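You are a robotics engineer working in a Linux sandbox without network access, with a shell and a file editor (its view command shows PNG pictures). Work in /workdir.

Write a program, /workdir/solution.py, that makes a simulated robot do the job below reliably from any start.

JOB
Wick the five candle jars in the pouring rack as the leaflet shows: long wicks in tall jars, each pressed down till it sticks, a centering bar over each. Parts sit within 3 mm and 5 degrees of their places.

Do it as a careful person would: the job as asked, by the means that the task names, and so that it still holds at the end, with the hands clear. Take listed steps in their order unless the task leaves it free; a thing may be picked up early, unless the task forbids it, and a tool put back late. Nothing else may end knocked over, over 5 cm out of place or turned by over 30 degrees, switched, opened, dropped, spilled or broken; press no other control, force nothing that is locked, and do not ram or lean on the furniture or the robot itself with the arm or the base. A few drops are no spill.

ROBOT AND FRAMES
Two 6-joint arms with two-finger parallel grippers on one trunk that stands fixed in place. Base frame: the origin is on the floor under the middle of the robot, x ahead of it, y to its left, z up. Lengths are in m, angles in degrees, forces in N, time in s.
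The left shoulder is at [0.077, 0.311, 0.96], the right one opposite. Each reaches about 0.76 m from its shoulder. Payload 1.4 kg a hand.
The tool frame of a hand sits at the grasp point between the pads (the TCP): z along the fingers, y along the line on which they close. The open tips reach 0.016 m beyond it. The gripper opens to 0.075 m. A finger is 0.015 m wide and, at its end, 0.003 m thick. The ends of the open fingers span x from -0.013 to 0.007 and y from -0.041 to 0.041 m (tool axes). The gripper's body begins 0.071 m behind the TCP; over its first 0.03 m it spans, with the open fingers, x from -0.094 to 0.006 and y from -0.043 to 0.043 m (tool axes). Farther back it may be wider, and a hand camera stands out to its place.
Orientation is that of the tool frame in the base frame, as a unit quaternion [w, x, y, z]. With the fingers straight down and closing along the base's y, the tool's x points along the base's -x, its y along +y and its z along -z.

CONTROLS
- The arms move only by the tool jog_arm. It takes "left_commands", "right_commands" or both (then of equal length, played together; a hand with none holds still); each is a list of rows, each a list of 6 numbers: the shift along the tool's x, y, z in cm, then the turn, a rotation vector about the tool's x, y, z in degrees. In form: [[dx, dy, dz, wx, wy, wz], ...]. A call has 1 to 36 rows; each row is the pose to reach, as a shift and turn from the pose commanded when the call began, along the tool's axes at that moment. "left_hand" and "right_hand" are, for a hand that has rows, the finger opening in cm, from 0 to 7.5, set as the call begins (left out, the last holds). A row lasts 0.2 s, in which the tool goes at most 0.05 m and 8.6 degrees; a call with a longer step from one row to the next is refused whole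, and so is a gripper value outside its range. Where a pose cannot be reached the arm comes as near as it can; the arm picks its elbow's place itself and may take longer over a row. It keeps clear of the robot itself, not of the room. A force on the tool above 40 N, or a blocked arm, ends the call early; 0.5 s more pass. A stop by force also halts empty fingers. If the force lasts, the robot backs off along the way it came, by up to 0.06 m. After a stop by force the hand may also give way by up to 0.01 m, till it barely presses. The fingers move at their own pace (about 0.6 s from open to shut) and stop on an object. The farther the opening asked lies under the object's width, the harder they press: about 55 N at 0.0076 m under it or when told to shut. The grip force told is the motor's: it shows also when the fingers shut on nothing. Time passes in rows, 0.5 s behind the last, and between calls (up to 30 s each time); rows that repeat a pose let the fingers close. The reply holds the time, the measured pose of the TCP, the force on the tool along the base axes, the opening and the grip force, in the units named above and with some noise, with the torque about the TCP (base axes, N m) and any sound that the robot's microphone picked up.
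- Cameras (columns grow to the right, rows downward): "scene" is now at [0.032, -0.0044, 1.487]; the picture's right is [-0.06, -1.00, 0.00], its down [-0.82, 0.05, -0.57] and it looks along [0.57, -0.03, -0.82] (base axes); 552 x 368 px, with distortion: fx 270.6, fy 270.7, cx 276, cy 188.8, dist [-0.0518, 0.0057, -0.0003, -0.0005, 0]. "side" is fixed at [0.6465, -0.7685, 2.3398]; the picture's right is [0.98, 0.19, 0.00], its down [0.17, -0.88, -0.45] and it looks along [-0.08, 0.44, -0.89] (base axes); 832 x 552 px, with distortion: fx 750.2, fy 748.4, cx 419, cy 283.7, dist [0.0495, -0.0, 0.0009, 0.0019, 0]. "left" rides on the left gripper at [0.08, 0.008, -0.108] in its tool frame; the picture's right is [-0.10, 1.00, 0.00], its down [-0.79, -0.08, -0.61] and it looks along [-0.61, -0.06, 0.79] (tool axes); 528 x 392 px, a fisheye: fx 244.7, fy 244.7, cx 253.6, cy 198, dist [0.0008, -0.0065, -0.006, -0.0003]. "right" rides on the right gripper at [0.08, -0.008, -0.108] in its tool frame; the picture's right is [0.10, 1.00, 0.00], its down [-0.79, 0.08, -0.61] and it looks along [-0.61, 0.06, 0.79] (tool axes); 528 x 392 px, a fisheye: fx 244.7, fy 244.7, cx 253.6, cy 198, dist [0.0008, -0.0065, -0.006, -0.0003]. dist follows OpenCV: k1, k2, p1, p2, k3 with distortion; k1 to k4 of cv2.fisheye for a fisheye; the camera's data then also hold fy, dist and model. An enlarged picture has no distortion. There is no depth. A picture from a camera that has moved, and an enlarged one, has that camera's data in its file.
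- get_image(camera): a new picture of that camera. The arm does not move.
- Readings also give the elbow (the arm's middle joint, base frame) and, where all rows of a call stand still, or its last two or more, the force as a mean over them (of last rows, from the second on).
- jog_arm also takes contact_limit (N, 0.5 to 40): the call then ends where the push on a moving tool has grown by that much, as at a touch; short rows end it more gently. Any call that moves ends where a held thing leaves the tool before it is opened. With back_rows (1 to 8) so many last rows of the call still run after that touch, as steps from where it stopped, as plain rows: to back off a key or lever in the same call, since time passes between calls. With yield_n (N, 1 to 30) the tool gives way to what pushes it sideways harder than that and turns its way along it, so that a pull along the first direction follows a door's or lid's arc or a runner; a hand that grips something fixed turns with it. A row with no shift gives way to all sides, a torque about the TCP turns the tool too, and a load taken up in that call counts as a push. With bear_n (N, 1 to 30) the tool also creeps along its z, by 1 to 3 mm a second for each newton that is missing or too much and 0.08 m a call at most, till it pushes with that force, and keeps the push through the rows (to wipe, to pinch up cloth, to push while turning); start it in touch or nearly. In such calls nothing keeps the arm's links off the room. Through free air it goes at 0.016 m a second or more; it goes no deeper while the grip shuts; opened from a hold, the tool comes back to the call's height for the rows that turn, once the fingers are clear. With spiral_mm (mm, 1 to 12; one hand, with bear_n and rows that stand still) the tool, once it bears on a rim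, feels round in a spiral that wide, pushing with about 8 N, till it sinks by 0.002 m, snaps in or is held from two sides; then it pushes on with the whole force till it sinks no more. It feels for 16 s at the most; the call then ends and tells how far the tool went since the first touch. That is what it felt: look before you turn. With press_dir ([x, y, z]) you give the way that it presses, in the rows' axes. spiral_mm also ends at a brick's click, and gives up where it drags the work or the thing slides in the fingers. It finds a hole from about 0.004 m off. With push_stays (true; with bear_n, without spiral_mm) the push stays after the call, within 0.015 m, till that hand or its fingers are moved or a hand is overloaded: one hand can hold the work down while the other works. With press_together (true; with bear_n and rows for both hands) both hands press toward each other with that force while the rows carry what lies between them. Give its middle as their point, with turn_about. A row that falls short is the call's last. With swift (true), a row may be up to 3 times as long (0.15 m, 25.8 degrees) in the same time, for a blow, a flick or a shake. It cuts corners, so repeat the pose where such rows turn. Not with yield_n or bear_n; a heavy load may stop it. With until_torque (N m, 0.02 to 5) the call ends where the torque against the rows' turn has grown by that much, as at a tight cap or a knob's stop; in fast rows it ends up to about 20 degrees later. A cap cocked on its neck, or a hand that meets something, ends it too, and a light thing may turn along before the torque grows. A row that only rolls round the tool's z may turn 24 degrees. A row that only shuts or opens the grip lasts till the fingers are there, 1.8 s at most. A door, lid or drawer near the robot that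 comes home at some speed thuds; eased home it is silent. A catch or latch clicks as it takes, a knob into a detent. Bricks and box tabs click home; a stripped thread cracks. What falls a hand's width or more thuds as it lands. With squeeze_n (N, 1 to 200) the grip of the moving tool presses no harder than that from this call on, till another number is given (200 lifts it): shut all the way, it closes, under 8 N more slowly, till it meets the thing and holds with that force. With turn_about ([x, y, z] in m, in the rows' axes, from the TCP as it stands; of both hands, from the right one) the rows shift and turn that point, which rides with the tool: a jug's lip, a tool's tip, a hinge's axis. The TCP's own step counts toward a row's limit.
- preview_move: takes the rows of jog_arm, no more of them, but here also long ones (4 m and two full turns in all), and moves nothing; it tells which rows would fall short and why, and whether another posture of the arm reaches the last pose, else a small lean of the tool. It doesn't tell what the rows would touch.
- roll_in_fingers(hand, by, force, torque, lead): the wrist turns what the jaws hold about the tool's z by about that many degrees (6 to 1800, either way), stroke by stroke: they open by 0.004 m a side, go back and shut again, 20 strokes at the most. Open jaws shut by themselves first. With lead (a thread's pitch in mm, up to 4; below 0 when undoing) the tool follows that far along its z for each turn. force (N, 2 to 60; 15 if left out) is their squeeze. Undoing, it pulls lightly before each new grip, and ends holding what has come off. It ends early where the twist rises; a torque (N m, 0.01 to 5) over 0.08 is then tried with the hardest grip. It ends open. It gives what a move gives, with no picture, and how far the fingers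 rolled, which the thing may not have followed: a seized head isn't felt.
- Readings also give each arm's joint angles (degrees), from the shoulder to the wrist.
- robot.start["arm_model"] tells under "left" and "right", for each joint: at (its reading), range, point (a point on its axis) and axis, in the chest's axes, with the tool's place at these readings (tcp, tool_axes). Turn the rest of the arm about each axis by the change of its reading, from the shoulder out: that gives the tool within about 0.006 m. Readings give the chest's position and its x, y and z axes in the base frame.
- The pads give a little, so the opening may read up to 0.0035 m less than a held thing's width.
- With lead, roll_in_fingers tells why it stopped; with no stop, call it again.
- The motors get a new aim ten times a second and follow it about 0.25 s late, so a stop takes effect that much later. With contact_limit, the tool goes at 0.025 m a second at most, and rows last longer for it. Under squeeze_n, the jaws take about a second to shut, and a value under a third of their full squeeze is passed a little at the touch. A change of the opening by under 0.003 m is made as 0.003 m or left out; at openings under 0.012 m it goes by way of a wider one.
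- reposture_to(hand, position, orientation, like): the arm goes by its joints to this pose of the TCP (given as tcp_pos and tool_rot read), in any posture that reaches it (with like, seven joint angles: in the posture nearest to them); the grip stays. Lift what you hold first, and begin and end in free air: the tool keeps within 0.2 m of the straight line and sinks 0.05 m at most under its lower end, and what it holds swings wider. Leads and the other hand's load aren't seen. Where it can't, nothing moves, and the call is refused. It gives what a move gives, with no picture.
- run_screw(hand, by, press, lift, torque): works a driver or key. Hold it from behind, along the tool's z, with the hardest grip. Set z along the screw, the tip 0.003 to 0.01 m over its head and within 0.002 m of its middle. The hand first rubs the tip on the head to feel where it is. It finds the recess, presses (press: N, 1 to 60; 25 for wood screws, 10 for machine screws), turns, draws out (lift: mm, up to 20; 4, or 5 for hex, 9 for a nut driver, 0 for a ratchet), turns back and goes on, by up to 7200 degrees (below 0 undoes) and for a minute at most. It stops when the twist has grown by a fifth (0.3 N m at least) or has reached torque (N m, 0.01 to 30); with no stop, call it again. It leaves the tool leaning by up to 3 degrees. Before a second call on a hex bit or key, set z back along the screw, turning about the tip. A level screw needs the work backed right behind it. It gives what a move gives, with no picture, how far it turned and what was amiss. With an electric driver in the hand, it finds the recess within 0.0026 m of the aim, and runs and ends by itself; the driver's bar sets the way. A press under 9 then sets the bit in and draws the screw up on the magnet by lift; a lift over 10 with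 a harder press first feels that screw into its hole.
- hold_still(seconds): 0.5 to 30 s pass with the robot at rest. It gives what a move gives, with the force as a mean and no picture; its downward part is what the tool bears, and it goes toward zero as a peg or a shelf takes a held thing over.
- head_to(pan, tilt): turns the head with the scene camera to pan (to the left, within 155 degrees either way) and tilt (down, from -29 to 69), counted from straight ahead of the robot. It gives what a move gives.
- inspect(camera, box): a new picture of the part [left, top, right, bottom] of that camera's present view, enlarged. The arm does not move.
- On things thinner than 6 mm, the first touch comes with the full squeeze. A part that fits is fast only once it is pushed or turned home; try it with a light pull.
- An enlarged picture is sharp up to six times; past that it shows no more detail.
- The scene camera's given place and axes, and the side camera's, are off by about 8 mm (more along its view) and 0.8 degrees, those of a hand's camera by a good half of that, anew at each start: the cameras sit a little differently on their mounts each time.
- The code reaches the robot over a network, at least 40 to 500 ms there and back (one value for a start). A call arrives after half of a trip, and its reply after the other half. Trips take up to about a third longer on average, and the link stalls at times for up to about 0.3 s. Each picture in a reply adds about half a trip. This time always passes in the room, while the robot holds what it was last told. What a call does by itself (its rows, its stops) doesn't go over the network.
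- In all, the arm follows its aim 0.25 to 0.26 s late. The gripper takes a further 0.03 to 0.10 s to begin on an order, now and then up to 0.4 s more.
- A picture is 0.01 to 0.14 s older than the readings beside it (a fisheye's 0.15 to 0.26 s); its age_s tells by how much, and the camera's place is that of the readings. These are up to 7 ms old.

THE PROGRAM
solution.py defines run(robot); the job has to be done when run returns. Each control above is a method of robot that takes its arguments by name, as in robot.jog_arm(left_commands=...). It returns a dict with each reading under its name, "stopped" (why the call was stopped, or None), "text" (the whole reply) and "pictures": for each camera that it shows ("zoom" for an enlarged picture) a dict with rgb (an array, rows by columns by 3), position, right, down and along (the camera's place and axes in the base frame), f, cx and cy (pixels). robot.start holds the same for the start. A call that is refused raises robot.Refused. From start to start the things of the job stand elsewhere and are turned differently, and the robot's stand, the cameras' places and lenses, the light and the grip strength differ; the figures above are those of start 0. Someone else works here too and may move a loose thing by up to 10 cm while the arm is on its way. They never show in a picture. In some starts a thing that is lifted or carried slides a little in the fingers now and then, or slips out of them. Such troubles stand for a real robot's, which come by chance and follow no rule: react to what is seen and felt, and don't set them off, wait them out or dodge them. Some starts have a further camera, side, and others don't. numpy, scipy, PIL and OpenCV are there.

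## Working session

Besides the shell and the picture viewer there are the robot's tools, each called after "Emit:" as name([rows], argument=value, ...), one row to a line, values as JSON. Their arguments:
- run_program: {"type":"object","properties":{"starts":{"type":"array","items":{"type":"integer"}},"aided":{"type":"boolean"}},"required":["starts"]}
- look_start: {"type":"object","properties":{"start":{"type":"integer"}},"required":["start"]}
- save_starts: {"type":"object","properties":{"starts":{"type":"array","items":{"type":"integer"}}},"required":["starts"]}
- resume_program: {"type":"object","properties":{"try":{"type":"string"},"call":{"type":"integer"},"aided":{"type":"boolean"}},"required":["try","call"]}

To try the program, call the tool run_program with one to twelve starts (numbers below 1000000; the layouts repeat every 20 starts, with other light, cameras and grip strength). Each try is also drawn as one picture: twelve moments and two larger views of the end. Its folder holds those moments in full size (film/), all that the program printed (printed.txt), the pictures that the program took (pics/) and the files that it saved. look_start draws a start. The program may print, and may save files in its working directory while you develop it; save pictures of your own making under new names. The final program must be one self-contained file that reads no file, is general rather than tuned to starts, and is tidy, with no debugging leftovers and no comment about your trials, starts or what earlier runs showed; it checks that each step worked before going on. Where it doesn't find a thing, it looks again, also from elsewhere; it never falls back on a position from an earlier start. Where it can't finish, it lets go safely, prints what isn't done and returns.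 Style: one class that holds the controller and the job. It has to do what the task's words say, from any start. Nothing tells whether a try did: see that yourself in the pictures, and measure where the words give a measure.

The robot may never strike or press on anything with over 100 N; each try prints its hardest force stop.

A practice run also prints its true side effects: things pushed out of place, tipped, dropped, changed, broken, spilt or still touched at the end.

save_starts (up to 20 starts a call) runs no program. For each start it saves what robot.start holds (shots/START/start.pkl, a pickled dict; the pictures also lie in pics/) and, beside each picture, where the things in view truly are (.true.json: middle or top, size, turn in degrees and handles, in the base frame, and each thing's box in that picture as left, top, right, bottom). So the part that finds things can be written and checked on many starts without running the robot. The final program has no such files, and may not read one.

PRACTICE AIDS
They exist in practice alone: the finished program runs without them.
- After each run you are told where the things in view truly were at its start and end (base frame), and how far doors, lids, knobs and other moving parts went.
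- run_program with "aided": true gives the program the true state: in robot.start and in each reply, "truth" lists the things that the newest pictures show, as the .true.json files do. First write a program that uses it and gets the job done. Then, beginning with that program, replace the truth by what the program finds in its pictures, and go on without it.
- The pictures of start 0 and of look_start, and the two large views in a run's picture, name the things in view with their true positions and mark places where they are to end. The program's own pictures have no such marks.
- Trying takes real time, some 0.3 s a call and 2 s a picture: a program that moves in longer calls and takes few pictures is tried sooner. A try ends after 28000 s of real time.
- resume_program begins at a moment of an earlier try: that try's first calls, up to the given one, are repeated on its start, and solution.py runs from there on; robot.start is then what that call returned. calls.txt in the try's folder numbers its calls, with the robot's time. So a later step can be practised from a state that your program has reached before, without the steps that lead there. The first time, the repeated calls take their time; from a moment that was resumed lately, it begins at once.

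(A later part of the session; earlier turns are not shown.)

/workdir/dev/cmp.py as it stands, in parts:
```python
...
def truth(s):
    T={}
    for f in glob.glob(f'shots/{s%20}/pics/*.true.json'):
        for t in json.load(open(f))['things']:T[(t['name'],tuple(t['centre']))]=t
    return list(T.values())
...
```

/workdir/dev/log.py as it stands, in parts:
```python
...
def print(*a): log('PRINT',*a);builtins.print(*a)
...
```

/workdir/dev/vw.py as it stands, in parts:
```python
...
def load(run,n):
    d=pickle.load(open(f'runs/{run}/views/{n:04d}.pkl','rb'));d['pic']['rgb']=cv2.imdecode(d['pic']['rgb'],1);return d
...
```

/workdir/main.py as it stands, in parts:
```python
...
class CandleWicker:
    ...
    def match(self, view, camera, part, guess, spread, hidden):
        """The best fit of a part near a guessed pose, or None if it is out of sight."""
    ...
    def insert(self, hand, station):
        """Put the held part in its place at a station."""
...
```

```bash
cd /workdir && cat src/f_find.py
```

```text
    # ------------------------------------------------------------ finding

    def look_over(self, hand, middle, half, distances):
        """A picture of a patch of the bench, from a side from which it wasn't seen before."""
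        arm = self.arms[hand]
        patch = middle + np.array(list(itertools.product(*[np.linspace(-h, h, 5) for h in half], (0, 0.07))))
        tools = self.vantages(hand, middle + UP * 0.02, distances, (0, 10, 20, 30), height=0.15)
        if not len(tools):
            return None
        cameras, tips = tools @ arm.mount, project(arm.lens, arm.mount, np.zeros(3))
        pixels = np.array([project(arm.lens, camera, patch) for camera in cameras])
        shown = (np.abs(pixels - [arm.lens["cx"], arm.lens["cy"]]) < LENS_FIELD).all(2) & (pixels[..., 1] < tips[1])
        shown &= ~hidden_by_stand(cameras[:, None, :3, 3], patch)
        sights = middle - cameras[:, :3, 3]
        distance, sights, novelty = np.linalg.norm(sights, axis=1), unit(sights), 0.7
        for spot, sight in self.looked_at:
            if np.linalg.norm(spot - middle) < 0.06:
                novelty = np.minimum(novelty, np.linalg.norm(sights - sight, axis=1))
        joints = self.joints_for(hand, np.r_[tools, self.where(hand)[None]])[0]
        scores = (4 * shown.mean(1) + 3 * novelty - 2 * distance - np.abs(np.arccos(-sights[:, 2]) - 28 * DEG)
                  - 0.1 * np.abs(joints[:-1] - joints[-1]).max(1))
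        best = self.travel_to_best(hand, tools, scores)
        if best is None:
            return None
        self.looked_at.append((middle, sights[best]))
        self.set_opening(hand, 0.075)
        return self.look(hand, patch)

    def hands_for(self, point):
        """Both hands, the nearer one first."""
        return HANDS if point[1] > 0 else HANDS[::-1]

    def scan(self, view, camera, part, pose, shifts, shrink):
        """How well a part's outline and colour fit as it is shifted over the bench, and its share in view."""
        seen = self.seen_edges(view, camera, part, pose, None)
        if len(seen.points) < 15:
            return np.zeros(len(shifts)), 0
        every, swatch = 1 + len(seen.points) // (60 if part.grips else 150), swatch_of(part, pose)
        points, count = np.vstack([swatch, seen.points[::every]]), len(swatch)
        moves = self.pixel_slopes(view, camera, pose, points)[:, :, :2].astype(np.float32)
        pixels = project(view.picture, camera, points)[:, None].astype(np.float32) + shifts @ moves.swapaxes(1, 2)
        colour = 0.3 + 0.7 * (off_colour(view, part, pose, pixels[:count]) == 0).mean(0)
        return colour * outline_scores(view, pixels[count:], seen.normals[::every], shrink), seen.share

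    def likely_poses(self, view, part, poses, shifts, shrink, count, allowed=lambda spots: 1):
        """The best-fitting of the given poses, each shifted over the bench; none close to a better one."""
        camera, found, chosen = self.camera(view.hand)[0], [], []
        for pose in poses:
            scores, share = self.scan(view, camera, part, pose, shifts, shrink)
            middles = carry(pose, UP * part.height / 2) + np.pad(shifts, ((0, 0), (0, 1)))
            scores *= min(1, share + 0.3) * allowed(middles)
            for _ in range(3):
                best = scores.argmax()
                found.append((scores[best], middles[best], shifted(pose, [*shifts[best], 0])))
                scores[np.abs(shifts - shifts[best]).max(1) < 0.02] = 0
        for score, middle, pose in sorted(found, key=lambda option: -option[0]):
            if score > 0.12 and all(np.linalg.norm(middle - other) > 0.015 for other, _ in chosen):
                chosen.append((middle, pose))
                if len(chosen) == count:
                    break
        return [pose for _, pose in chosen]

    def spot_rack(self, hand, middle):
        """Look for the rack round a point of the bench and enter it. Tells whether it was found."""
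        view = self.look_over(hand, middle, (0.16, 0.32), (0.42, 0.46, 0.5))
        if view is None:
            return False
        rack, camera = self.rack or new_part("rack"), self.camera(hand)[0]
        poses = [level_frame(middle + [*shift, height], yaw * DEG) for shift in square_grid(0.12, 0.12)
                 for height in (-0.02, 0, 0.02) for yaw in range(0, 180, 3)]
        spread = np.diag(np.repeat([0.012, 2.5 * DEG], 3) ** 2)

        def best_fit(guesses):
            fits = [self.match(view, camera, rack, pose, spread, self.screens(but=rack)) for pose in guesses]
            return max(filter(None, fits), key=lambda fit: fit.quality * min(1, fit.share + 0.3), default=None)

        shrink = int(np.clip(view.picture["f"] / 60, 2, 4))
        fit = best_fit(self.likely_poses(view, rack, poses, square_grid(0.06, 0.005), shrink, 5))
        if fit is not None:     # the rings all look alike: try it shifted by whole rings as well
            fit = best_fit(fit.pose @ frame(ring_seat(index)) for index in range(5))
        if fit is not None:
            view = self.look(hand, carry(fit.pose, rack.skin))
            fit = best_fit(fit.pose @ frame(UP * height) for height in (-0.01, 0, 0.01))
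        if fit is None or fit.quality < FAIR_FIT - 0.03 * sum(map(bool, self.stations)):
            return False
        if self.rack is not None and fit.pose[:3, 0] @ self.where(rack)[:3, 0] < 0:
            fit.pose = fit.pose @ level_frame((0, 0, 0), np.pi)
        self.add_part(rack, level_frame([*fit.pose[:2, 3], BOARD], yaw_of(fit.pose)),
                      [0.05, 0.05, 0.2 * MM, 0.1 * DEG, 0.1 * DEG, 0.2])
        self.absorb(hand, rack, fit)
        self.rack = rack
        return True

    def find_rack(self):
        """Look for the rack where it was last, or else straight ahead, and to both sides of that."""
        middle = np.array([0.52, 0, BOARD]) if self.rack is None else self.where(self.rack)[:3, 3]
        tries = itertools.product((0, -0.1, 0.1), HANDS[::-1])
        if not any(self.spot_rack(hand, middle + [-0.4 * abs(aside), aside, 0]) for aside, hand in tries):
            raise RuntimeError("the rack was not found")

    def study_rack(self, hand, count):
        """Look at the rack from widely differing postures, to learn the arm's errors."""
        arm, visited, missed = self.arms[hand], [], 0
        for number in range(count):
            seats = sorted(carry(self.where(self.rack), [ring_seat(index) for index in range(5)]),
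                           key=lambda seat: np.linalg.norm(seat - arm.points[0]))
            tools = self.vantages(hand, seats[1 + number % 2], (0.3, 0.36), (-10, 5, 20, 35), height=0.17)
            joints = self.joints_for(hand, tools)[0] * [2, 1, 1, 1.5, 2, 0.6]
            if visited:
                scores = np.min([np.linalg.norm(joints - old, axis=1) for old in visited], axis=0)
            else:
                scores = -np.abs(joints[:, 4:]).sum(1) - tools[:, 2, 2]
            best = self.travel_to_best(hand, tools, scores)
            if best is not None:
                visited.append(joints[best])
                missed = 0 if self.observe(hand, [self.rack])[0] else missed + 1
                if missed > 1:
                    self.find_rack()

    def find_board(self):
        """Find the board under the rack, from its edges in the pictures of both hands."""
        board, views = self.board or new_part("board"), []
        middle = np.array([*self.where(self.rack)[:2, 3], BOARD]) - [0.06, 0, 0]
        for hand, side in (("left", 1), ("right", -1)):
            view = self.look_over(hand, middle + [0, side * 0.24, 0], (0.22, 0.22), (0.42, 0.46, 0.5))
            if view is not None:
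                views.append((view, self.camera(hand)[0]))
        shifts, best = square_grid(0.02, 0.002), (0.35, None)
        for shift, yaw in itertools.product(square_grid(0.12, 0.04), np.arange(-3, 3.1, 0.5) * DEG):
            pose = level_frame(middle + [*shift, 0], yaw)
            scores = sum(np.multiply(*self.scan(view, camera, board, pose, shifts, 2)) for view, camera in views)
            best = max(best, (np.max(scores), shifted(pose, [*shifts[np.argmax(scores)], 0])),
                       key=lambda option: option[0])
        if best[1] is None:
            return False
        self.add_part(board, best[1], [2 * MM, 2 * MM, 0.1 * MM, 0.05 * DEG, 0.05 * DEG, 0.5 * DEG])
        self.board = board
        return True

    def edge_gap(self, points):
        """How far points lie inside the board's edge (below 0: outside)."""
        return (BOARD_HALF - np.abs(carry(inverse(self.where(self.board)), points)[..., :2])).min(-1)

    def claim_edges(self, view, parts):
        """Mark the edges of known parts in a view, so that they don't count for another part."""
        camera = self.camera(view.hand)[0]
        for part in parts:
            seen = self.seen_edges(view, camera, part, self.where(part), self.screens(but=part))
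            along = seen.normals[:, ::-1] * [1, -1] * view.picture["f"] / 100
            ends = np.stack([seen.pixels - along, seen.pixels + along], axis=1)
            cv2.polylines(view.free, list(np.round(ends).astype(np.int32)), False, 0, 3)
        view.maps = {}

    def fit_guess(self, view, model, pose, propped):
        """Fit a part near a guessed pose. Unless `propped`, it lies flat or on the board's edge."""
        camera, middle = self.camera(view.hand)[0], carry(pose, UP * model.height / 2)
        gap, sight = self.edge_gap(middle), unit(middle - camera[:3, 3])
        askew, flat = 8 * DEG < tilt_of(pose) < 60 * DEG, abs(gap) > 0.04 and not propped
        if flat and askew:
            return None
        foot = TABLE if gap < -0.01 or (askew and gap < 0.04) else BOARD - 0.004 * (gap < 0.01)
        pose = shifted(pose, sight / sight[2] * (foot + 0.012 * propped - carry(pose, model.skin)[:, 2].min()))
        spread = np.diag([2.5 * MM, 2.5 * MM, 1.2 * MM, 0.7 * DEG, 0.7 * DEG, 4 * DEG] if flat else
                         [4 * MM] * 3 + [6 * DEG] * 3) ** 2
        spread[:3, :3] += propped * np.outer(sight, sight) * 0.02 ** 2
        return self.match(view, camera, model, pose, spread, self.screens())

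    def guesses(self, view, model, middle, effort):
        """Fits of a model in a view of the bench round `middle`.

        From an effort of 1 on it may have fallen over, from 2 on it may lie on other things.
        """
        thin = model.kind == "wick"
        margin = 0.04 * effort if thin else 0.1 + 0.06 * effort
        back = self.where(self.board)[0, 3] + BOARD_HALF[0] + 0.06 * (not thin) + 0.02 * effort
        front = STAND_FRONT + (0.035 if thin else 0.015)

        def allowed(spots):
            return (self.edge_gap(spots) > -margin) & (spots[:, 0] > front) & (spots[:, 0] < back)

        fits = []
        for roll, yaws in attitudes(model.kind, effort > 0):
            poses = [resting(model, turn(UP * yaw * DEG) @ turn([roll * DEG, 0, 0]), middle + [*shift, 0])
                     for yaw in yaws for shift in square_grid(0.11, 0.11)]
            shrink = {"jar": 3, "bar": 2, "wick": 2 if roll else 1}[model.kind]
            shifts = square_grid(0.055, (1 + shrink) * 0.6 * MM)
            fits += [self.fit_guess(view, model, pose, effort > 1)
                     for pose in self.likely_poses(view, model, poses, shifts, shrink, 4 if roll else 7, allowed)]
        return list(filter(None, fits))

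    def find_parts(self, view, models, middle, effort):
        """Enter the new parts that a view shows, each after a closer look."""
        hand, camera = view.hand, self.camera(view.hand)[0]
        self.claim_edges(view, self.parts)
        fits = sum((self.guesses(view, model, middle, effort) for model in models), [])
        for _ in range(12):
            fits = sorted((fit for fit in fits if merit(view, fit) > 0.42), key=lambda fit: -merit(view, fit))
            if not fits:
                break
            sights = unit(np.array([carry(fit.pose, fit.part.swatch).mean(0) for fit in fits]) - camera[:3, 3])
            same = np.linalg.norm(sights - sights[0], axis=1) < 3 * DEG
            rivals = [(fit, model) for fit in list(itertools.compress(fits, same))[:6]
                      for model in (self.models["wick"] if fit.part.kind == "wick" else [fit.part])]
            fits = list(itertools.compress(fits, ~same))
            close = self.look(hand, np.vstack([carry(fit.pose, model.skin) for fit, model in rivals]))
            self.claim_edges(close, self.parts)
            rivals = [self.refine(close, self.camera(hand)[0], model, fit.pose, fit.expected, fit.spread, 7,
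                                  self.screens()) for fit, model in rivals]
            best = max((fit for fit in rivals if fit and merit(close, fit) > 0.45),
                       key=lambda fit: evidence(close, fit), default=None)
            if best is not None and merit(close, best) > 0.52:
                self.claim_edges(view, [self.enter(hand, best, merit(close, best))])

    def enter(self, hand, fit, belief):
        """Enter a newly found part."""
        part = copy.copy(fit.part)
        part.sure = belief > SURE_FIT - 0.05 and tilt_of(fit.pose) < 30 * DEG
        if not part.sure:
            self.looked_at.append((fit.pose[:3, 3], unit(fit.pose[:3, 3] - fit.camera[:3, 3])))
        self.add_part(part, fit.pose, 2 * np.sqrt(np.diag(fit.spread)))
        self.absorb(hand, part, fit)
        self.rest_on_bench(part)
        if part.round:          # its spin is free: set it so that its y axis is level
            level = inverse(part.pose)[:2, 2]
            part.pose = part.pose @ level_frame((0, 0, 0), np.arctan2(level[1], level[0]))
        return part

    def verify(self, part):
        """Look at a doubtful find from other sides. Forget it if it isn't there, or no hand gets near it."""
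        middle, doubts, near = np.array([*self.where(part)[:2, 3], BOARD]), 0, False
        part.sure = True
        for hand in self.hands_for(middle) * 2:
            view = self.look_over(hand, middle, (0.06, 0.06), (0.3, 0.36))
            fit = view and self.fit_known(view, part, slack=np.diag(np.repeat(NUDGE, 3)))
            near = near or view is not None
            if fit and fit.share > 0.6:
                self.claim_edges(view, [other for other in self.parts if other is not part])
                if merit(view, fit) > FAIR_FIT and self.track(view, part):
                    self.reconsider(self.close_up(hand, part), part)
                    self.check_way_up(part)
                    self.rest_on_bench(part)
                    return
                doubts += 1 + (merit(view, fit) < 0.35)
                if doubts > 1:
                    break
        if doubts > 1 or not near:
            self.forget(part)

    def check_way_up(self, part):
        """If a part is a standing jar, look from above whether its open end is up."""
        middle = carry(self.where(part), UP * part.height / 2)
        if part.kind == "jar" and abs(self.where(part)[2, 2]) > np.cos(30 * DEG):
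            for hand in self.hands_for(middle):
                tools = self.vantages(hand, middle, (0.22, 0.28), range(-38, 11, 8), height=0.11)
                joints = self.joints_for(hand, np.r_[tools, self.where(hand)[None]])[0]
                if self.travel_to_best(hand, tools, -np.abs(joints[:-1] - joints[-1]).max(1)) is not None:
                    self.reconsider(self.close_up(hand, part), part)
                    return

    def verify_finds(self):
        for part in self.loose_parts():
            if not part.sure:
                self.verify(part)

    def forget(self, part):
        self.parts = [known for known in self.parts if known is not part]

    def lose(self, part):
        """Forget a part that is not where it was, and note where to look for it."""
        self.leads.append(np.array([*self.where(part)[:2, 3], BOARD]))
        self.forget(part)

    def loose_parts(self):
        return [part for part in self.parts if part.kind in KINDS and part.parent is None]

    def lacking(self):
        """The models of which fewer parts are known than the job takes."""
        short_of = self.wanted - Counter(part.name for part in self.parts)
        return [model for kind in KINDS for model in self.models[kind] if short_of[model.name]]

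    def tiles(self):
        """The middles of patches that cover the board and its surroundings, right side first."""
        spots = [(-1, -3), (1, -3), (1, -1), (-1, -1), (-1, 1), (1, 1), (1, 3), (-1, 3)]
        return list(carry(self.where(self.board), [(0.115 * x, 0.11 * y, 0) for x, y in spots]))

    def search_patch(self, middle, models, effort):
        """Check on the known parts in a patch of the bench, and enter new ones."""
        views = (self.look_over(hand, middle, (0.15, 0.15), (0.36, 0.42)) for hand in self.hands_for(middle))
        view = next(filter(None, views), None)
        if view is None:
            return
        self.track(view, self.rack, ())
        for part in self.loose_parts():
            inside = np.linalg.norm(self.where(part)[:3, 3] - middle) < 0.22
            found = self.track(view, part, ()) if inside else None
            if found is False and self.observe(view.hand, [part])[0] is False:
                self.lose(part)
            elif found and effort and part.kind == "wick" and any(model.kind == "wick" for model in models):
                self.reconsider(self.close_up(view.hand, part), part)
        self.find_parts(view, models, middle, effort)

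    def search(self):
        """Look for what is missing: round its last place first, then everywhere, from ever new sides."""
        self.verify_finds()
        for effort in (1, 1, 2):
            places = self.leads[-3:] + sorted(self.tiles(), key=lambda tile: min(
                (np.linalg.norm(tile - lead) for lead in self.leads), default=0))
            for middle in places:
                if self.lacking():
                    self.search_patch(middle, self.lacking(), effort)
                    self.verify_finds()
        for model in self.lacking():
            print(f"a {model.name} was not found")
        self.wanted &= Counter(part.name for part in self.parts)
        self.leads = []

    def confirm(self, parts, times):
        """Look at some parts from new sides; tell for each whether it is there.

        It goes on till each has been found that many times, four looks at the most.
        """
        middle, votes = self.where(parts[-1])[:3, 3], np.zeros(len(parts))
        for hand in self.hands_for(middle) * 2:
            view = self.look_over(hand, middle, (0.045, 0.045), (0.3, 0.36))
            if view is not None:
                votes += [{True: 1, None: 0, False: -0.6}[self.track(view, part)] for part in parts]
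            if votes.min() >= times:
                break
        return votes > 0

    def survey(self):
        """Find the rack, learn the arms' errors on it, and find the board and the parts."""
        for hand in HANDS:
            if not self.calibrate_camera(hand):
                self.park(hand)
                self.calibrate_camera(hand)
        self.park("left")
        self.find_rack()
        for hand in HANDS[::-1]:
            self.study_rack(hand, 6)
        if not any(self.find_board() for _ in range(3)):
            raise RuntimeError("the board was not found")
        for middle in self.tiles():
            self.search_patch(middle, sum(self.models.values(), []), 0)
```

```bash
cd /workdir && export OMP_NUM_THREADS=1; python3 - <<'E'
import glob,re
import numpy as np
for kind in ('jar','wick'):
    rows=[]
    for f in glob.glob('runs/018_start*/out.txt'):
        for l in open(f):
            m=re.match(r"\s+reconsider (\w+) %s \((.*?)\) t([\d.]+) y\S+ \[(.+)\]"%kind,l)
            if m:
                v=[tuple(map(float,x.split('/'))) for x in re.findall(r"'(.*?)'",m[4])]
                if len(v)==2: rows.append((m[1],float(m[3]),*v[0],*v[1]))
    print(kind,len(rows))
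    a=np.array([r[1:] for r in rows])
    o=np.argsort(a[:,1]-a[:,3])
    for i in o[:14]:print(rows[i])
    print('q diff pct',np.percentile(a[:,2]-a[:,4],[0,2,10,50,90]))
E
grep -h CHANGED runs/018_start*/out.txt | cut -c1-130 | awk '{print $2,$3}' | sort | uniq -c
```

```text
jar 106
('tall', 179.3, 27.0, 0.76, 26.0, 0.63)
('tall', 179.3, 25.0, 0.72, 21.0, 0.58)
('tall', 0.2, 66.0, 0.76, 44.0, 0.8)
('tall', 0.2, 56.0, 0.77, 33.0, 0.83)
('tall', 19.1, 71.0, 0.8, 44.0, 0.8)
('short', 0.1, 57.0, 0.73, 30.0, 0.77)
('short', 0.2, 71.0, 0.82, 43.0, 0.95)
('tall', 0.1, 75.0, 0.8, 46.0, 0.81)
('short', 0.6, 79.0, 0.79, 50.0, 0.86)
('short', 0.2, 71.0, 0.82, 42.0, 0.94)
('short', 0.3, 72.0, 0.82, 42.0, 0.92)
('short', 0.1, 71.0, 0.82, 41.0, 0.92)
('tall', 0.1, 73.0, 0.79, 43.0, 0.79)
('short', 0.2, 75.0, 0.83, 43.0, 0.93)
q diff pct [-0.13  -0.109 -0.08  -0.03   0.01 ]
wick 82
('short', 0.1, 53.0, 0.86, 52.0, 0.8)
('tall', 0.1, 53.0, 0.81, 52.0, 0.85)
('short', 0.0, 48.0, 0.8, 47.0, 0.76)
('short', 0.1, 51.0, 0.84, 49.0, 0.77)
('short', 0.1, 62.0, 0.94, 59.0, 0.86)
('short', 0.1, 55.0, 0.87, 52.0, 0.8)
('short', 0.1, 59.0, 0.91, 56.0, 0.84)
('short', 0.0, 58.0, 0.9, 55.0, 0.82)
('short', 0.1, 55.0, 0.88, 52.0, 0.81)
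('short', 0.1, 63.0, 0.94, 58.0, 0.85)
('tall', 0.1, 44.0, 0.74, 39.0, 0.73)
('short', 0.1, 46.0, 0.95, 41.0, 0.82)
('short', 0.1, 60.0, 0.92, 55.0, 0.83)
('short', 0.1, 63.0, 0.94, 57.0, 0.84)
q diff pct [-0.04  0.01  0.03  0.08  0.13]
      1 bar (464.0
      1 bar (464.3
      1 bar (526.7
      3 bar (526.9
      2 bar (527.0
      1 bar (527.1
      1 bar (527.2
      1 bar (527.3
      1 bar (527.4
      1 bar (527.5
      2 bar (527.6
      3 bar (527.7
      2 bar (527.8
      2 bar (527.9
```

```bash
cd /workdir && cat > dev/tr.py <<'E'
import sys,pickle,numpy as np
def truths(run):
    f=open(f'runs/{run}/truth.pkl','rb');out=[]
    while True:
        try:out.append(pickle.load(f))
        except EOFError:return out
if __name__=='__main__':
    # tr.py run name-substring x y : history of the thing that was nearest to (x,y) mm at any time
    run,sub=sys.argv[1:3];xy=np.array(list(map(float,sys.argv[3:5])))/1000
    T=truths(run);best=min(((np.linalg.norm(np.array(t.get('centre',t.get('top'))[:2])-xy),i,t['name'],np.array(t.get('centre',t.get('top')))) for i,(n,ts) in enumerate(T) for t in ts if sub in t['name']),key=lambda x:x[0])
    print(best)
    last={}
    for n,ts in T:
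        for t in ts:
            if t['name']==best[2]:
                c=np.array(t.get('centre',t.get('top')))
                k=t['name']
                if k not in last or np.linalg.norm(c-last[k])>.004:print(n,k,np.round(c*1000),t.get('yaw'),t.get('tilt'));last[k]=c
E
python3 - <<'E'
import sys;sys.path.insert(0,'dev')
from tr import *
T=truths('018_start164');print(T[5][1][:3])
E
for p in "164 1711" "206 243" "248 853" "290 2150" "316 2505"; do set -- $p; echo == $1; sed -n "$(($2-14)),$(($2))p" runs/018_start$1/out.txt | grep -E "PLAN|PICK|view|: (True|False|None)|FAILURE|reconsider" | cut -c1-170; done
```

```text
[{'name': 'pouring rack', 'centre': [0.495, 0.07, 0.76], 'size': [0.39, 0.078, 0.02], 'yaw': -90.0, 'tilt': 0, 'foot_top_z': [0.75, 0.771]}, {'name': 'short candle jar', 'centre': [0.586, 0.468, 0.77], 'size': [0.05, 0.05, 0.048], 'yaw': 34.0, 'tilt': 17, 'foot_top_z': [0.737, 0.804]}, {'name': 'centering bar', 'centre': [0.497, -0.259, 0.757], 'size': [0.066, 0.016, 0.013], 'yaw': -18.0, 'tilt': 0, 'foot_top_z': [0.75, 0.764]}]
== 164
  PLAN right bar at (361.1 -171.4 749.9) t0.1 y96.6 cost 0.5 width 66 tool (360.0 -171.5 769.0) head7 lean5 side-0  1s
  PICK  [2546s t1221]
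    view 196 right f1211 grain 0.008 call 664
      reconsider bar (361.1 -171.4 749.9) t0.1 y96.6 ['-26/0.20', '-34/0.22', '-40/0.20', '-19/0.24']
      bar: False q0.20/s10/v1.00 q0.28/s15/v1.00 q0.33/s5/v0.91 d (0.0 0.0 0.0) (0.0 0.0 0.0) now (361.1 -171.4 749.9) t0.1 y96.6
== 206
    view 55 left f1286 grain 0.014 call 88
      reconsider short jar (410.4 439.9 739.4) t0.1 y126.8 ['97/0.88', '57/0.92']
  PLAN left short jar at (587.4 265.7 750.2) t0.1 y66.5 cost 3.8 width 50 tool (582.3 266.4 786.6) head-9 lean-20 side0 stop (359.9 -111.9 750.0) t0.0 y0.0 4s
  PICK  [757s t251]
    view 56 left f883 grain 0.018 call 92
      reconsider short jar (587.4 265.7 750.2) t0.1 y66.5 []
      short jar: False q0.23/s10/v1.00 q0.28/s7/v1.00 q0.27/s7/v1.00 d (0.0 0.0 0.0) (0.0 0.0 0.0) now (587.4 265.7 750.2) t0.1 y66.5
== 248
  PLAN left tall jar at (473.3 360.3 749.9) t0.1 y-91.0 cost 0.7 width 50 tool (468.0 360.4 803.3) head-1 lean-30 side-0  0s
  PICK  [1401s t593]
    view 117 left f877 grain 0.012 call 338
      reconsider tall jar (473.3 360.3 749.9) t0.1 y-91.0 []
      tall jar: False q0.27/s1/v1.00 q0.31/s7/v0.85 q0.38/s11/v0.92 d (0.0 0.0 0.0) (0.0 0.0 0.0) now (473.3 360.3 749.9) t0.1 y-91.0
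== 290
  PLAN right bar at (252.0 -322.5 749.8) t0.1 y16.8 cost 3.1 width 66 tool (250.4 -317.3 772.3) head-73 lean-20 side0  1s
  PICK  [2778s t1378]
    view 233 right f1037 grain 0.014 call 850
      reconsider bar (252.0 -322.5 749.8) t0.1 y16.8 ['76/0.94', '31/0.55', '50/0.65', '21/0.57']
      bar: True q0.93/s3/v1.00 d (-0.1 -0.1 0.1) (-0.0 0.0 0.0) now (251.9 -322.6 749.9) t0.0 y16.8
    view 234 right f990 grain 0.013 call 853
      bar: False q0.25/s5/v1.00 q0.32/s27/v1.00 q0.33/s5/v1.00 d (0.0 0.0 0.0) (0.0 0.0 0.0) now (251.9 -322.6 749.9) t0.0 y16.8
== 316
    view 266 right f1080 grain 0.011 call 961
      bar: True q0.93/s3/v1.00 d (-0.4 -0.7 1.2) (-0.2 -0.3 -0.4) now (398.0 -11.4 750.3) t0.3 y89.8
  PLAN left bar at (397.9 -11.4 750.1) t0.0 y89.9 cost 3.2 width 16 tool (398.0 -4.1 769.3) head-90 lean-30 side0  0s
  PICK  [2947s t1553]
    view 267 left f1189 grain 0.023 call 966
      reconsider bar (397.9 -11.4 750.1) t0.0 y89.9 ['-16/0.29', '-17/0.29', '-26/0.28', '-23/0.26']
      bar: False q0.28/s8/v1.00 q0.30/s9/v1.00 q0.31/s1/v1.00 d (0.0 0.0 0.0) (0.0 0.0 0.0) now (397.9 -11.4 750.1) t0.0 y89.9
```

```bash
cd /workdir && cat > dev/tr.py <<'E'
import sys,pickle,numpy as np
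def truths(run):
    f=open(f'runs/{run}/truth.pkl','rb');out=[]
    while True:
        try:out.append(pickle.load(f))
        except EOFError:return out
if __name__=='__main__':
    # tr.py run name-substring x y : what lay within 13 cm of (x,y) mm, whenever that changed
    run,sub=sys.argv[1:3];xy=np.array(list(map(float,sys.argv[3:5])))/1000
    lo,hi=map(int,sys.argv[5:7]);seen=[]
    for n,ts in truths(run):
        if n>hi:break
        for t in ts:
            c=np.array(t.get('centre',t.get('top')))
            if sub in t['name'] and np.linalg.norm(c[:2]-xy)<.13 and c[2]<.79 and not any(np.linalg.norm(c-s)<.003 for s in seen):
                seen.append(c)
                print(n,t['name'],np.round(c*1000),t.get('yaw'),t.get('tilt'))
E
for p in "164 bar 361 -171 0 680" "206 short 587 266 0 100" "248 tall 473 360 0 345" "290 bar 252 -322 0 860" "316 bar 398 -11 0 970"; do set -- $p; echo == $p; python3 dev/tr.py 018_start$1 $2 $3 $4 $5 $6 | tail -7; done
```

```text
== 164 bar 361 -171 0 680
2 centering bar [ 414. -256.  757.] -172.0 0
2 centering bar [ 361. -176.  756.] -84.0 0
664 centering bar [ 317. -253.  756.] -84.0 0
680 centering bar [ 315. -252.  778.] -84.0 0
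== 206 short 587 266 0 100
2 short candle jar [590. 265. 775.] -90.0 0
92 short candle jar [594. 320. 775.] -91.0 0
== 248 tall 473 360 0 345
2 tall candle jar [479. 364. 783.] -166.0 0
338 tall candle jar [418. 306. 783.] -163.0 0
== 290 bar 252 -322 0 860
2 centering bar [ 370. -320.  757.] -90.0 0
2 centering bar [ 263. -326.  756.] -163.0 0
632 centering bar [ 367. -321.  778.] -90.0 0
853 centering bar [ 334. -262.  756.] -163.0 0
== 316 bar 398 -11 0 970
2 centering bar [414. -21. 756.] 71.0 0
697 centering bar [410. -19. 776.] 71.0 1
794 centering bar [409. -14. 778.] -179.0 1
805 centering bar [407. -13. 756.] -180.0 0
819 centering bar [404. -11. 776.] 180.0 1
949 centering bar [408. -12. 783.] -91.0 1
966 centering bar [409.  59. 756.] -86.0 0
```

```bash
cd /workdir && sed -n 1880,1975p runs/018_start122/out.txt | grep -v "^      err" | cut -c1-175
```

```text
    jog left n3  t1250 at (490.8 79.8 858.8) lag (0.3 -0.8 5.1) (-0.1 -0.3 0.1) F (-1.0 -0.7 0.2) w 0.0653 
  -> sink True risen 38.8
    view 206 right f991 grain 0.013 call 754
      short jar: True q0.80/s3/v0.69 d (-0.0 -0.0 0.0) (-0.0 0.0 0.0) now (491.0 79.5 758.1) t0.2 y165.1
      short wick: True q0.74/s0/v0.35 d (-0.0 0.0 -0.0) (-0.0 -0.0 -0.0) now (491.0 79.6 762.9) t0.0 y90.0
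      bar: True q0.72/s4/v0.69 q0.74/s0/v0.69 d (-0.3 0.5 0.2) (-0.1 -0.0 -0.1) now (490.9 79.7 839.8) t0.2 y0.2
    view 207 left f911 grain 0.014 call 755
      short jar: True q0.87/s11/v0.62 d (-0.3 0.1 0.0) (-0.2 -0.0 0.0) now (490.7 79.7 758.1) t0.4 y165.2
      short wick: True q0.90/s1/v0.74 d (0.0 0.1 0.0) (0.1 -0.0 -0.0) now (490.8 79.8 762.9) t0.2 y90.1
      bar: True q0.91/s2/v0.82 d (0.0 -0.0 0.0) (0.1 0.0 0.0) now (489.3 79.8 839.4) t0.1 y0.1
  SINK bar rise 33.7 0.0270 0.0015 0.0006 [2528s t1250]
    jog left n2  t1253 at (490.2 80.4 856.6) lag (0.0 -0.8 4.3) (-0.2 -0.2 -0.1) F (1.0 -0.3 0.6) w 0.0653 
    jog left n2  t1254 at (490.4 80.3 855.1) lag (0.2 -1.1 4.3) (-0.2 -0.4 -0.1) F (-0.5 -0.1 0.3) w 0.0653 
    jog left n2  t1255 at (490.7 81.0 852.8) lag (0.6 -0.5 3.5) (-0.1 -0.3 -0.0) F (-0.9 -0.7 -0.8) w 0.0653 
    jog left n2  t1256 at (490.4 81.0 851.9) lag (0.4 -0.3 4.1) (-0.2 -0.2 -0.0) F (-0.4 -0.3 0.3) w 0.0653 
    jog left n2  t1257 at (490.7 80.7 850.8) lag (0.7 -0.4 4.5) (-0.2 -0.2 -0.0) F (0.5 0.4 1.0) w 0.0653 
    jog left n2  t1258 at (490.2 80.7 849.6) lag (0.3 -0.5 4.8) (-0.2 -0.1 -0.0) F (0.4 -0.3 0.7) w 0.0653 
    jog left n2  t1259 at (491.0 80.6 847.8) lag (1.0 -0.5 4.5) (-0.3 -0.2 -0.1) F (0.0 0.7 0.2) w 0.0653 
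    jog left n2  t1260 at (491.0 80.2 847.5) lag (1.3 -1.0 4.2) (-0.3 -0.4 0.0) F (0.2 -1.0 0.4) w 0.0653 
    jog left n2  t1261 at (490.3 80.4 846.1) lag (0.9 -1.0 2.8) (-0.4 -0.4 0.0) F (1.8 -0.7 -0.6) w 0.0653 
  -> sink True risen 26.0
  SINK bar rise 23.2 0.0070 0.0050 0.0020 [2544s t1261]
    jog left n3  t1262 at (491.0 80.5 844.3) lag (1.6 -0.9 6.0) (-0.5 -0.7 -0.1) F (-0.4 0.3 0.0) w 0.0653 
    jog left n3  t1264 at (491.0 80.6 839.2) lag (1.9 -0.9 5.8) (-0.5 -0.8 0.1) F (2.0 -1.1 1.8) w 0.0653 
    jog left n3  t1265 at (490.6 80.4 832.9) lag (1.8 -1.1 4.6) (-0.4 -0.4 -0.1) F (0.5 -0.4 0.5) w 0.0653 
    jog left n2  t1266 at (491.0 79.9 829.4) lag (2.3 -1.7 6.1) (-0.4 -0.5 -0.2) F (1.5 -0.7 -0.1) w 0.0653 
    jog left n2  t1267 at (490.9 80.2 827.3) lag (2.4 -1.7 6.3) (-0.3 -0.4 -0.2) F (0.6 -0.2 0.6) w 0.0653 
  -> sink True risen 7.2
  SINK bar rise 0.9 -0.0150 0.0040 [2562s t1267]
    jog left n2  t1268 at (491.2 80.7 822.9) lag (2.9 -1.3 5.9) (-0.4 -0.4 -0.2) F (-0.4 0.0 0.5) w 0.0653 
    jog left n2  t1269 at (490.7 80.0 819.7) lag (2.5 -1.9 6.7) (-0.4 -0.5 -0.0) F (-0.4 0.5 1.5) w 0.0653 
    jog left n2  t1270 at (490.6 79.9 819.5) lag (2.4 -2.1 10.5) (-0.5 -0.5 -0.2) F (0.6 0.5 3.7) w 0.0653 
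    jog left n2  t1271 at (490.5 79.3 819.2) lag (2.2 -2.7 14.1) (-0.8 -0.5 -0.1) F (0.6 1.6 4.7) w 0.0653 
  -> sink False risen -1.0
  -> seat_part True risen -1.0
  RELEASE left [2577s t1271]
    jog left n2  t1272 at (490.9 80.0 820.5) lag (3.4 -1.6 3.0) (-0.7 -0.9 0.2) F (5.2 -2.4 -1.1) w 0.0653 
    jog left n1 {'left_hand': 7.5} t1273 at (487.8 80.4 818.4) lag (0.3 -1.2 0.9) (-0.5 -0.2 0.1) F (0.8 -1.1 -0.2) w 0.075 
  BACK_OFF left [2583s t1273]
    jog left n4  t1274 at (483.6 82.6 859.7) lag (-1.9 0.7 -3.7) (-0.1 0.3 -0.0) F (0.4 0.0 -0.4) w 0.075 
    view 208 right f1112 grain 0.013 call 777
      short jar: True q0.80/s2/v0.45 d (0.3 -0.4 0.0) (0.1 0.0 -0.0) now (491.0 79.3 758.1) t0.3 y165.1
      short wick: True q0.77/s4/v0.25 d (-0.0 -0.1 0.2) (0.1 0.1 0.0) now (491.0 79.3 763.1) t0.1 y90.0
      bar: True q0.77/s33/v0.81 q0.80/s7/v0.81 q0.79/s1/v0.85 d (-0.1 0.9 1.2) (0.6 -0.1 8.0) now (490.8 79.4 801.1) t0.2 y8.2
    view 209 left f1117 grain 0.013 call 778
      short jar: True q0.93/s2/v0.50 d (-0.3 -0.2 0.0) (-0.0 0.0 0.1) now (490.6 79.1 758.1) t0.3 y165.2
      short wick: True q0.98/s1/v0.42 d (-0.0 0.0 0.0) (-0.0 -0.1 0.0) now (490.7 79.2 763.1) t0.1 y90.1
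      bar: True q0.93/s1/v0.84 d (0.4 0.4 -0.1) (0.0 0.0 0.1) now (491.2 79.9 800.9) t0.2 y8.3
  CHECK_WAY_UP bar [2592s t1274]
  SITS bar 4 False [1.32 8.07]
  CONFIRM  2 [2592s t1274]
  TRAVEL left (440.5 58.8 995.0) head15 lean-20 side0 [2592s t1274]
  PARK right [2592s t1274]
    jog right n20  t1282 at (289.3 -438.8 968.7) lag (-0.2 0.8 -1.7) (-0.1 -0.0 -0.1) F (-1.0 0.7 -1.1) w 0.075 
    jog left n21  t1287 at (440.3 59.0 994.2) lag (0.2 0.3 -0.9) (-0.0 0.5 0.6) F (-0.8 -1.6 -0.4) w 0.075 
    view 210 left f848 grain 0.009 call 781
  look_over left (491.2 79.9 800.9) 
      short jar: True q0.72/s3/v0.57 d (-0.1 0.1 0.0) (0.1 0.0 0.0) now (490.5 79.1 758.1) t0.3 y165.2
      short wick: True q0.89/s0/v0.25 d (0.0 0.0 0.0) (-0.0 0.0 -0.0) now (490.5 79.2 763.2) t0.1 y90.1
      bar: True q0.66/s1/v0.86 q0.74/s8/v0.95 d (0.0 -0.0 0.2) (0.1 0.0 -0.0) now (491.2 80.0 801.1) t0.3 y8.3
  TRAVEL right (461.8 -0.8 982.6) head75 lean-30 side0 [2601s t1287]
  PARK left [2601s t1287]
    jog left n19  t1293 at (291.8 439.0 969.6) lag (2.0 -1.0 -0.5) (0.2 0.1 -0.2) F (2.3 1.0 0.2) w 0.075 
    jog right n21  t1298 at (462.5 -1.5 984.8) lag (0.7 -0.8 2.2) (-0.0 -0.1 -0.5) F (-2.0 -1.6 -0.8) w 0.075 
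    view 211 right f864 grain 0.013 call 784
  look_over right (491.2 79.9 800.9) 
      short jar: True q0.81/s2/v0.49 d (-0.2 0.1 0.0) (0.0 0.0 0.0) now (490.3 79.2 758.2) t0.3 y165.2
      short wick: True q0.73/s0/v0.32 d (-0.0 0.0 0.0) (-0.0 0.0 -0.0) now (490.3 79.3 763.2) t0.1 y90.2
      bar: True q0.71/s3/v0.86 q0.76/s1/v0.84 d (0.0 0.1 0.1) (0.1 -0.0 0.0) now (491.1 80.1 801.2) t0.4 y8.3
  -> confirm [ True  True  True]
  SITS bar 4 False [1.37 8.05]
FAILURE ('bar', 4) RuntimeError("the bar doesn't sit well") insert:2193 < fill:2224 < work:2319
PRINT the bar doesn't sit well
CHECKPOINT 784 call 784
```

```bash
cd /workdir && sed -n 1955,2030p runs/018_start316/out.txt | grep -v "^      err" | cut -c1-190
```

```text
      bar: True q0.83/s7/v0.89 d (0.1 0.3 0.2) (-0.0 0.0 -0.1) now (586.0 20.9 800.8) t0.1 y179.7
  CHECK_WAY_UP bar [2506s t1258]
  SITS bar 2 True [0.54 0.12]
  SITS bar 2 True [0.54 0.12]
  REGISTER bar 2 [2506s t1258]
PRINT the bar is in place at ring 3
CHECKPOINT 744 call 744
FILL bar 4 [2506s t1258]
  PLAN right bar at (544.5 -236.5 750.1) t0.1 y58.2 cost 5.4 width 16 tool (542.5 -239.6 768.6) head58 lean-10 side-0 stop (397.8 -11.6 750.0) t0.0 y0.0 4s
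  PICK  [2510s t1258]
    jog right n1 {'right_hand': np.float64(3.0)} t1266 at (530.2 -152.7 949.3) lag (0.1 0.4 1.7) (0.1 -0.4 -0.3) F (0.6 -0.3 -0.2) w 0.0299 
  TRAVEL right (542.4 -239.6 813.6) head58 lean-10 side-0 [2514s t1266]
    jog right n10  t1269 at (542.8 -238.7 815.4) lag (0.5 1.2 2.4) (0.6 -0.5 0.2) F (-6.5 -1.5 -0.1) w 0.0299 
    view 228 right f1124 grain 0.013 call 747
      reconsider bar (544.5 -236.5 750.1) t0.1 y58.2 ['57/0.90', '19/0.56', '36/0.58', '17/0.54']
      bar: True q0.88/s5/v1.00 d (-0.0 0.0 0.0) (-0.0 -0.0 0.0) now (544.5 -236.5 750.1) t0.1 y58.2
    jog right n2  t1271 at (544.1 -238.1 795.2) lag (1.6 1.4 4.2) (0.3 -0.4 0.1) F (-1.6 -0.9 1.1) w 0.0299 
    jog right n1  t1272 at (541.8 -239.3 791.0) lag (0.6 1.4 2.6) (0.2 -0.0 0.1) F (-2.0 -0.3 1.1) w 0.0299 
    view 229 right f1091 grain 0.015 call 750
      bar: True q0.91/s3/v1.00 d (0.0 -0.0 0.0) (0.0 0.0 -0.0) now (544.5 -236.5 750.1) t0.1 y58.2
    jog right n2  t1273 at (543.5 -239.2 771.1) lag (2.4 1.6 5.3) (0.3 -0.3 -0.0) F (-0.2 -0.8 1.2) w 0.0299 
    jog right n1  t1274 at (542.9 -239.0 768.5) lag (2.3 2.0 4.4) (0.3 -0.1 0.1) F (0.1 1.3 0.3) w 0.0299 
    view 230 right f1051 grain 0.019 call 753
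      bar: True q0.89/s4/v1.00 d (0.0 -0.0 -0.0) (-0.0 0.0 -0.0) now (544.5 -236.5 750.1) t0.1 y58.2
    jog right n1  t1276 at (541.8 -239.4 767.4) lag (1.1 1.6 3.4) (0.3 -0.2 0.1) F (-1.7 0.1 0.6) w 0.0299 
    jog right n1 {'right_hand': 0, 'squeeze_n': 40} t1277 at (541.2 -240.1 765.5) lag (0.5 0.9 1.4) (0.3 -0.1 0.0) F (-3.6 -0.5 -0.5) w 0.0154 
  -> pick True
  LIFT right [2527s t1277]
    jog right n4  t1278 at (539.4 -240.6 786.4) lag (0.0 0.9 -4.2) (0.1 0.1 0.1) F (3.3 0.5 -0.7) w 0.0154 
    view 231 right f1064 grain 0.017 call 757
      bar: True q0.86/s1/v0.71 d (-0.9 0.0 0.3) (-0.1 -0.0 -0.1) now (540.9 -236.8 770.7) t0.6 y58.1
  PUT_DOWN right (397.8 -11.6 750.0) t0.0 y0.0 [2533s t1278]
  BRING bar rise 20.7 0.0200 [2533s t1278]
FAILURE ('bar', 4) RuntimeError("the bar can't be put down as it is held") bring:2030 < put_down:2070 < fill:2228 < work:2319
PRINT the bar can't be put down as it is held
CHECKPOINT 757 call 757
  EMPTY_HAND right [2533s t1278]
  LIFT right [2533s t1278]
    jog right n3  t1281 at (537.5 -240.5 807.8) lag (0.6 1.3 -3.0) (0.1 0.1 0.0) F (7.1 0.4 -0.4) w 0.0154 
    view 232 right f1064 grain 0.017 call 759
      bar: True q0.86/s1/v0.71 d (-0.0 -0.1 0.1) (-0.0 0.1 0.0) now (538.6 -237.0 792.0) t1.3 y58.2
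  SINK bar rise 41.4 -0.0150 0.0040 [2537s t1281]
    jog right n3  t1283 at (536.0 -240.9 803.9) lag (1.3 1.0 0.9) (0.1 -0.2 0.0) F (1.0 -0.6 0.1) w 0.0154 
    jog right n2  t1284 at (536.0 -240.8 800.7) lag (1.3 1.1 1.7) (0.2 -0.3 0.0) F (0.1 -0.1 0.9) w 0.0154 
    jog right n2  t1285 at (537.0 -240.4 799.1) lag (2.3 1.5 4.1) (0.3 -0.5 0.0) F (-0.3 -0.3 1.1) w 0.0154 
    jog right n2  t1286 at (536.9 -240.6 795.0) lag (2.2 1.3 4.0) (0.3 -0.5 0.0) F (0.2 0.2 0.2) w 0.0154 
    jog right n2  t1287 at (535.7 -240.6 790.7) lag (1.0 1.3 3.6) (0.2 -0.3 0.0) F (-0.3 -0.3 0.3) w 0.0154 
    jog right n2  t1288 at (536.6 -240.6 787.8) lag (1.9 1.3 4.8) (0.2 -0.4 0.0) F (0.3 0.7 -0.1) w 0.0154 
    jog right n2  t1289 at (537.1 -240.2 783.8) lag (2.4 1.8 4.8) (0.2 -0.5 0.0) F (-0.4 -0.2 0.3) w 0.0154 
    jog right n2  t1290 at (537.7 -240.4 780.2) lag (3.0 1.5 5.3) (0.3 -0.6 0.0) F (0.4 -0.1 -0.1) w 0.0154 
    jog right n2  t1291 at (536.2 -241.1 775.1) lag (1.5 0.8 4.1) (0.2 -0.4 0.0) F (-5.5 -0.4 -0.4) w 0.0154 
    jog right n2  t1292 at (536.7 -240.5 771.2) lag (2.0 1.4 4.2) (0.2 -0.4 0.0) F (0.0 0.0 0.6) w 0.0154 
    jog right n2  t1294 at (537.7 -240.3 767.2) lag (3.0 1.6 4.3) (0.3 -0.6 0.0) F (-0.1 0.4 0.8) w 0.0154 
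    jog right n2  t1294 at (537.6 -240.2 765.4) lag (2.9 1.7 6.5) (0.3 -0.6 0.0) F (0.5 -0.5 1.9) w 0.0154 
    jog right n2  t1296 at (537.6 -240.1 765.2) lag (2.9 1.8 10.3) (0.2 -0.6 0.1) F (0.3 0.7 3.5) w 0.0154 
    jog right n2  t1297 at (537.7 -240.2 764.9) lag (3.0 1.7 13.9) (0.3 -0.6 0.0) F (1.0 0.0 4.4) w 0.0154 
```

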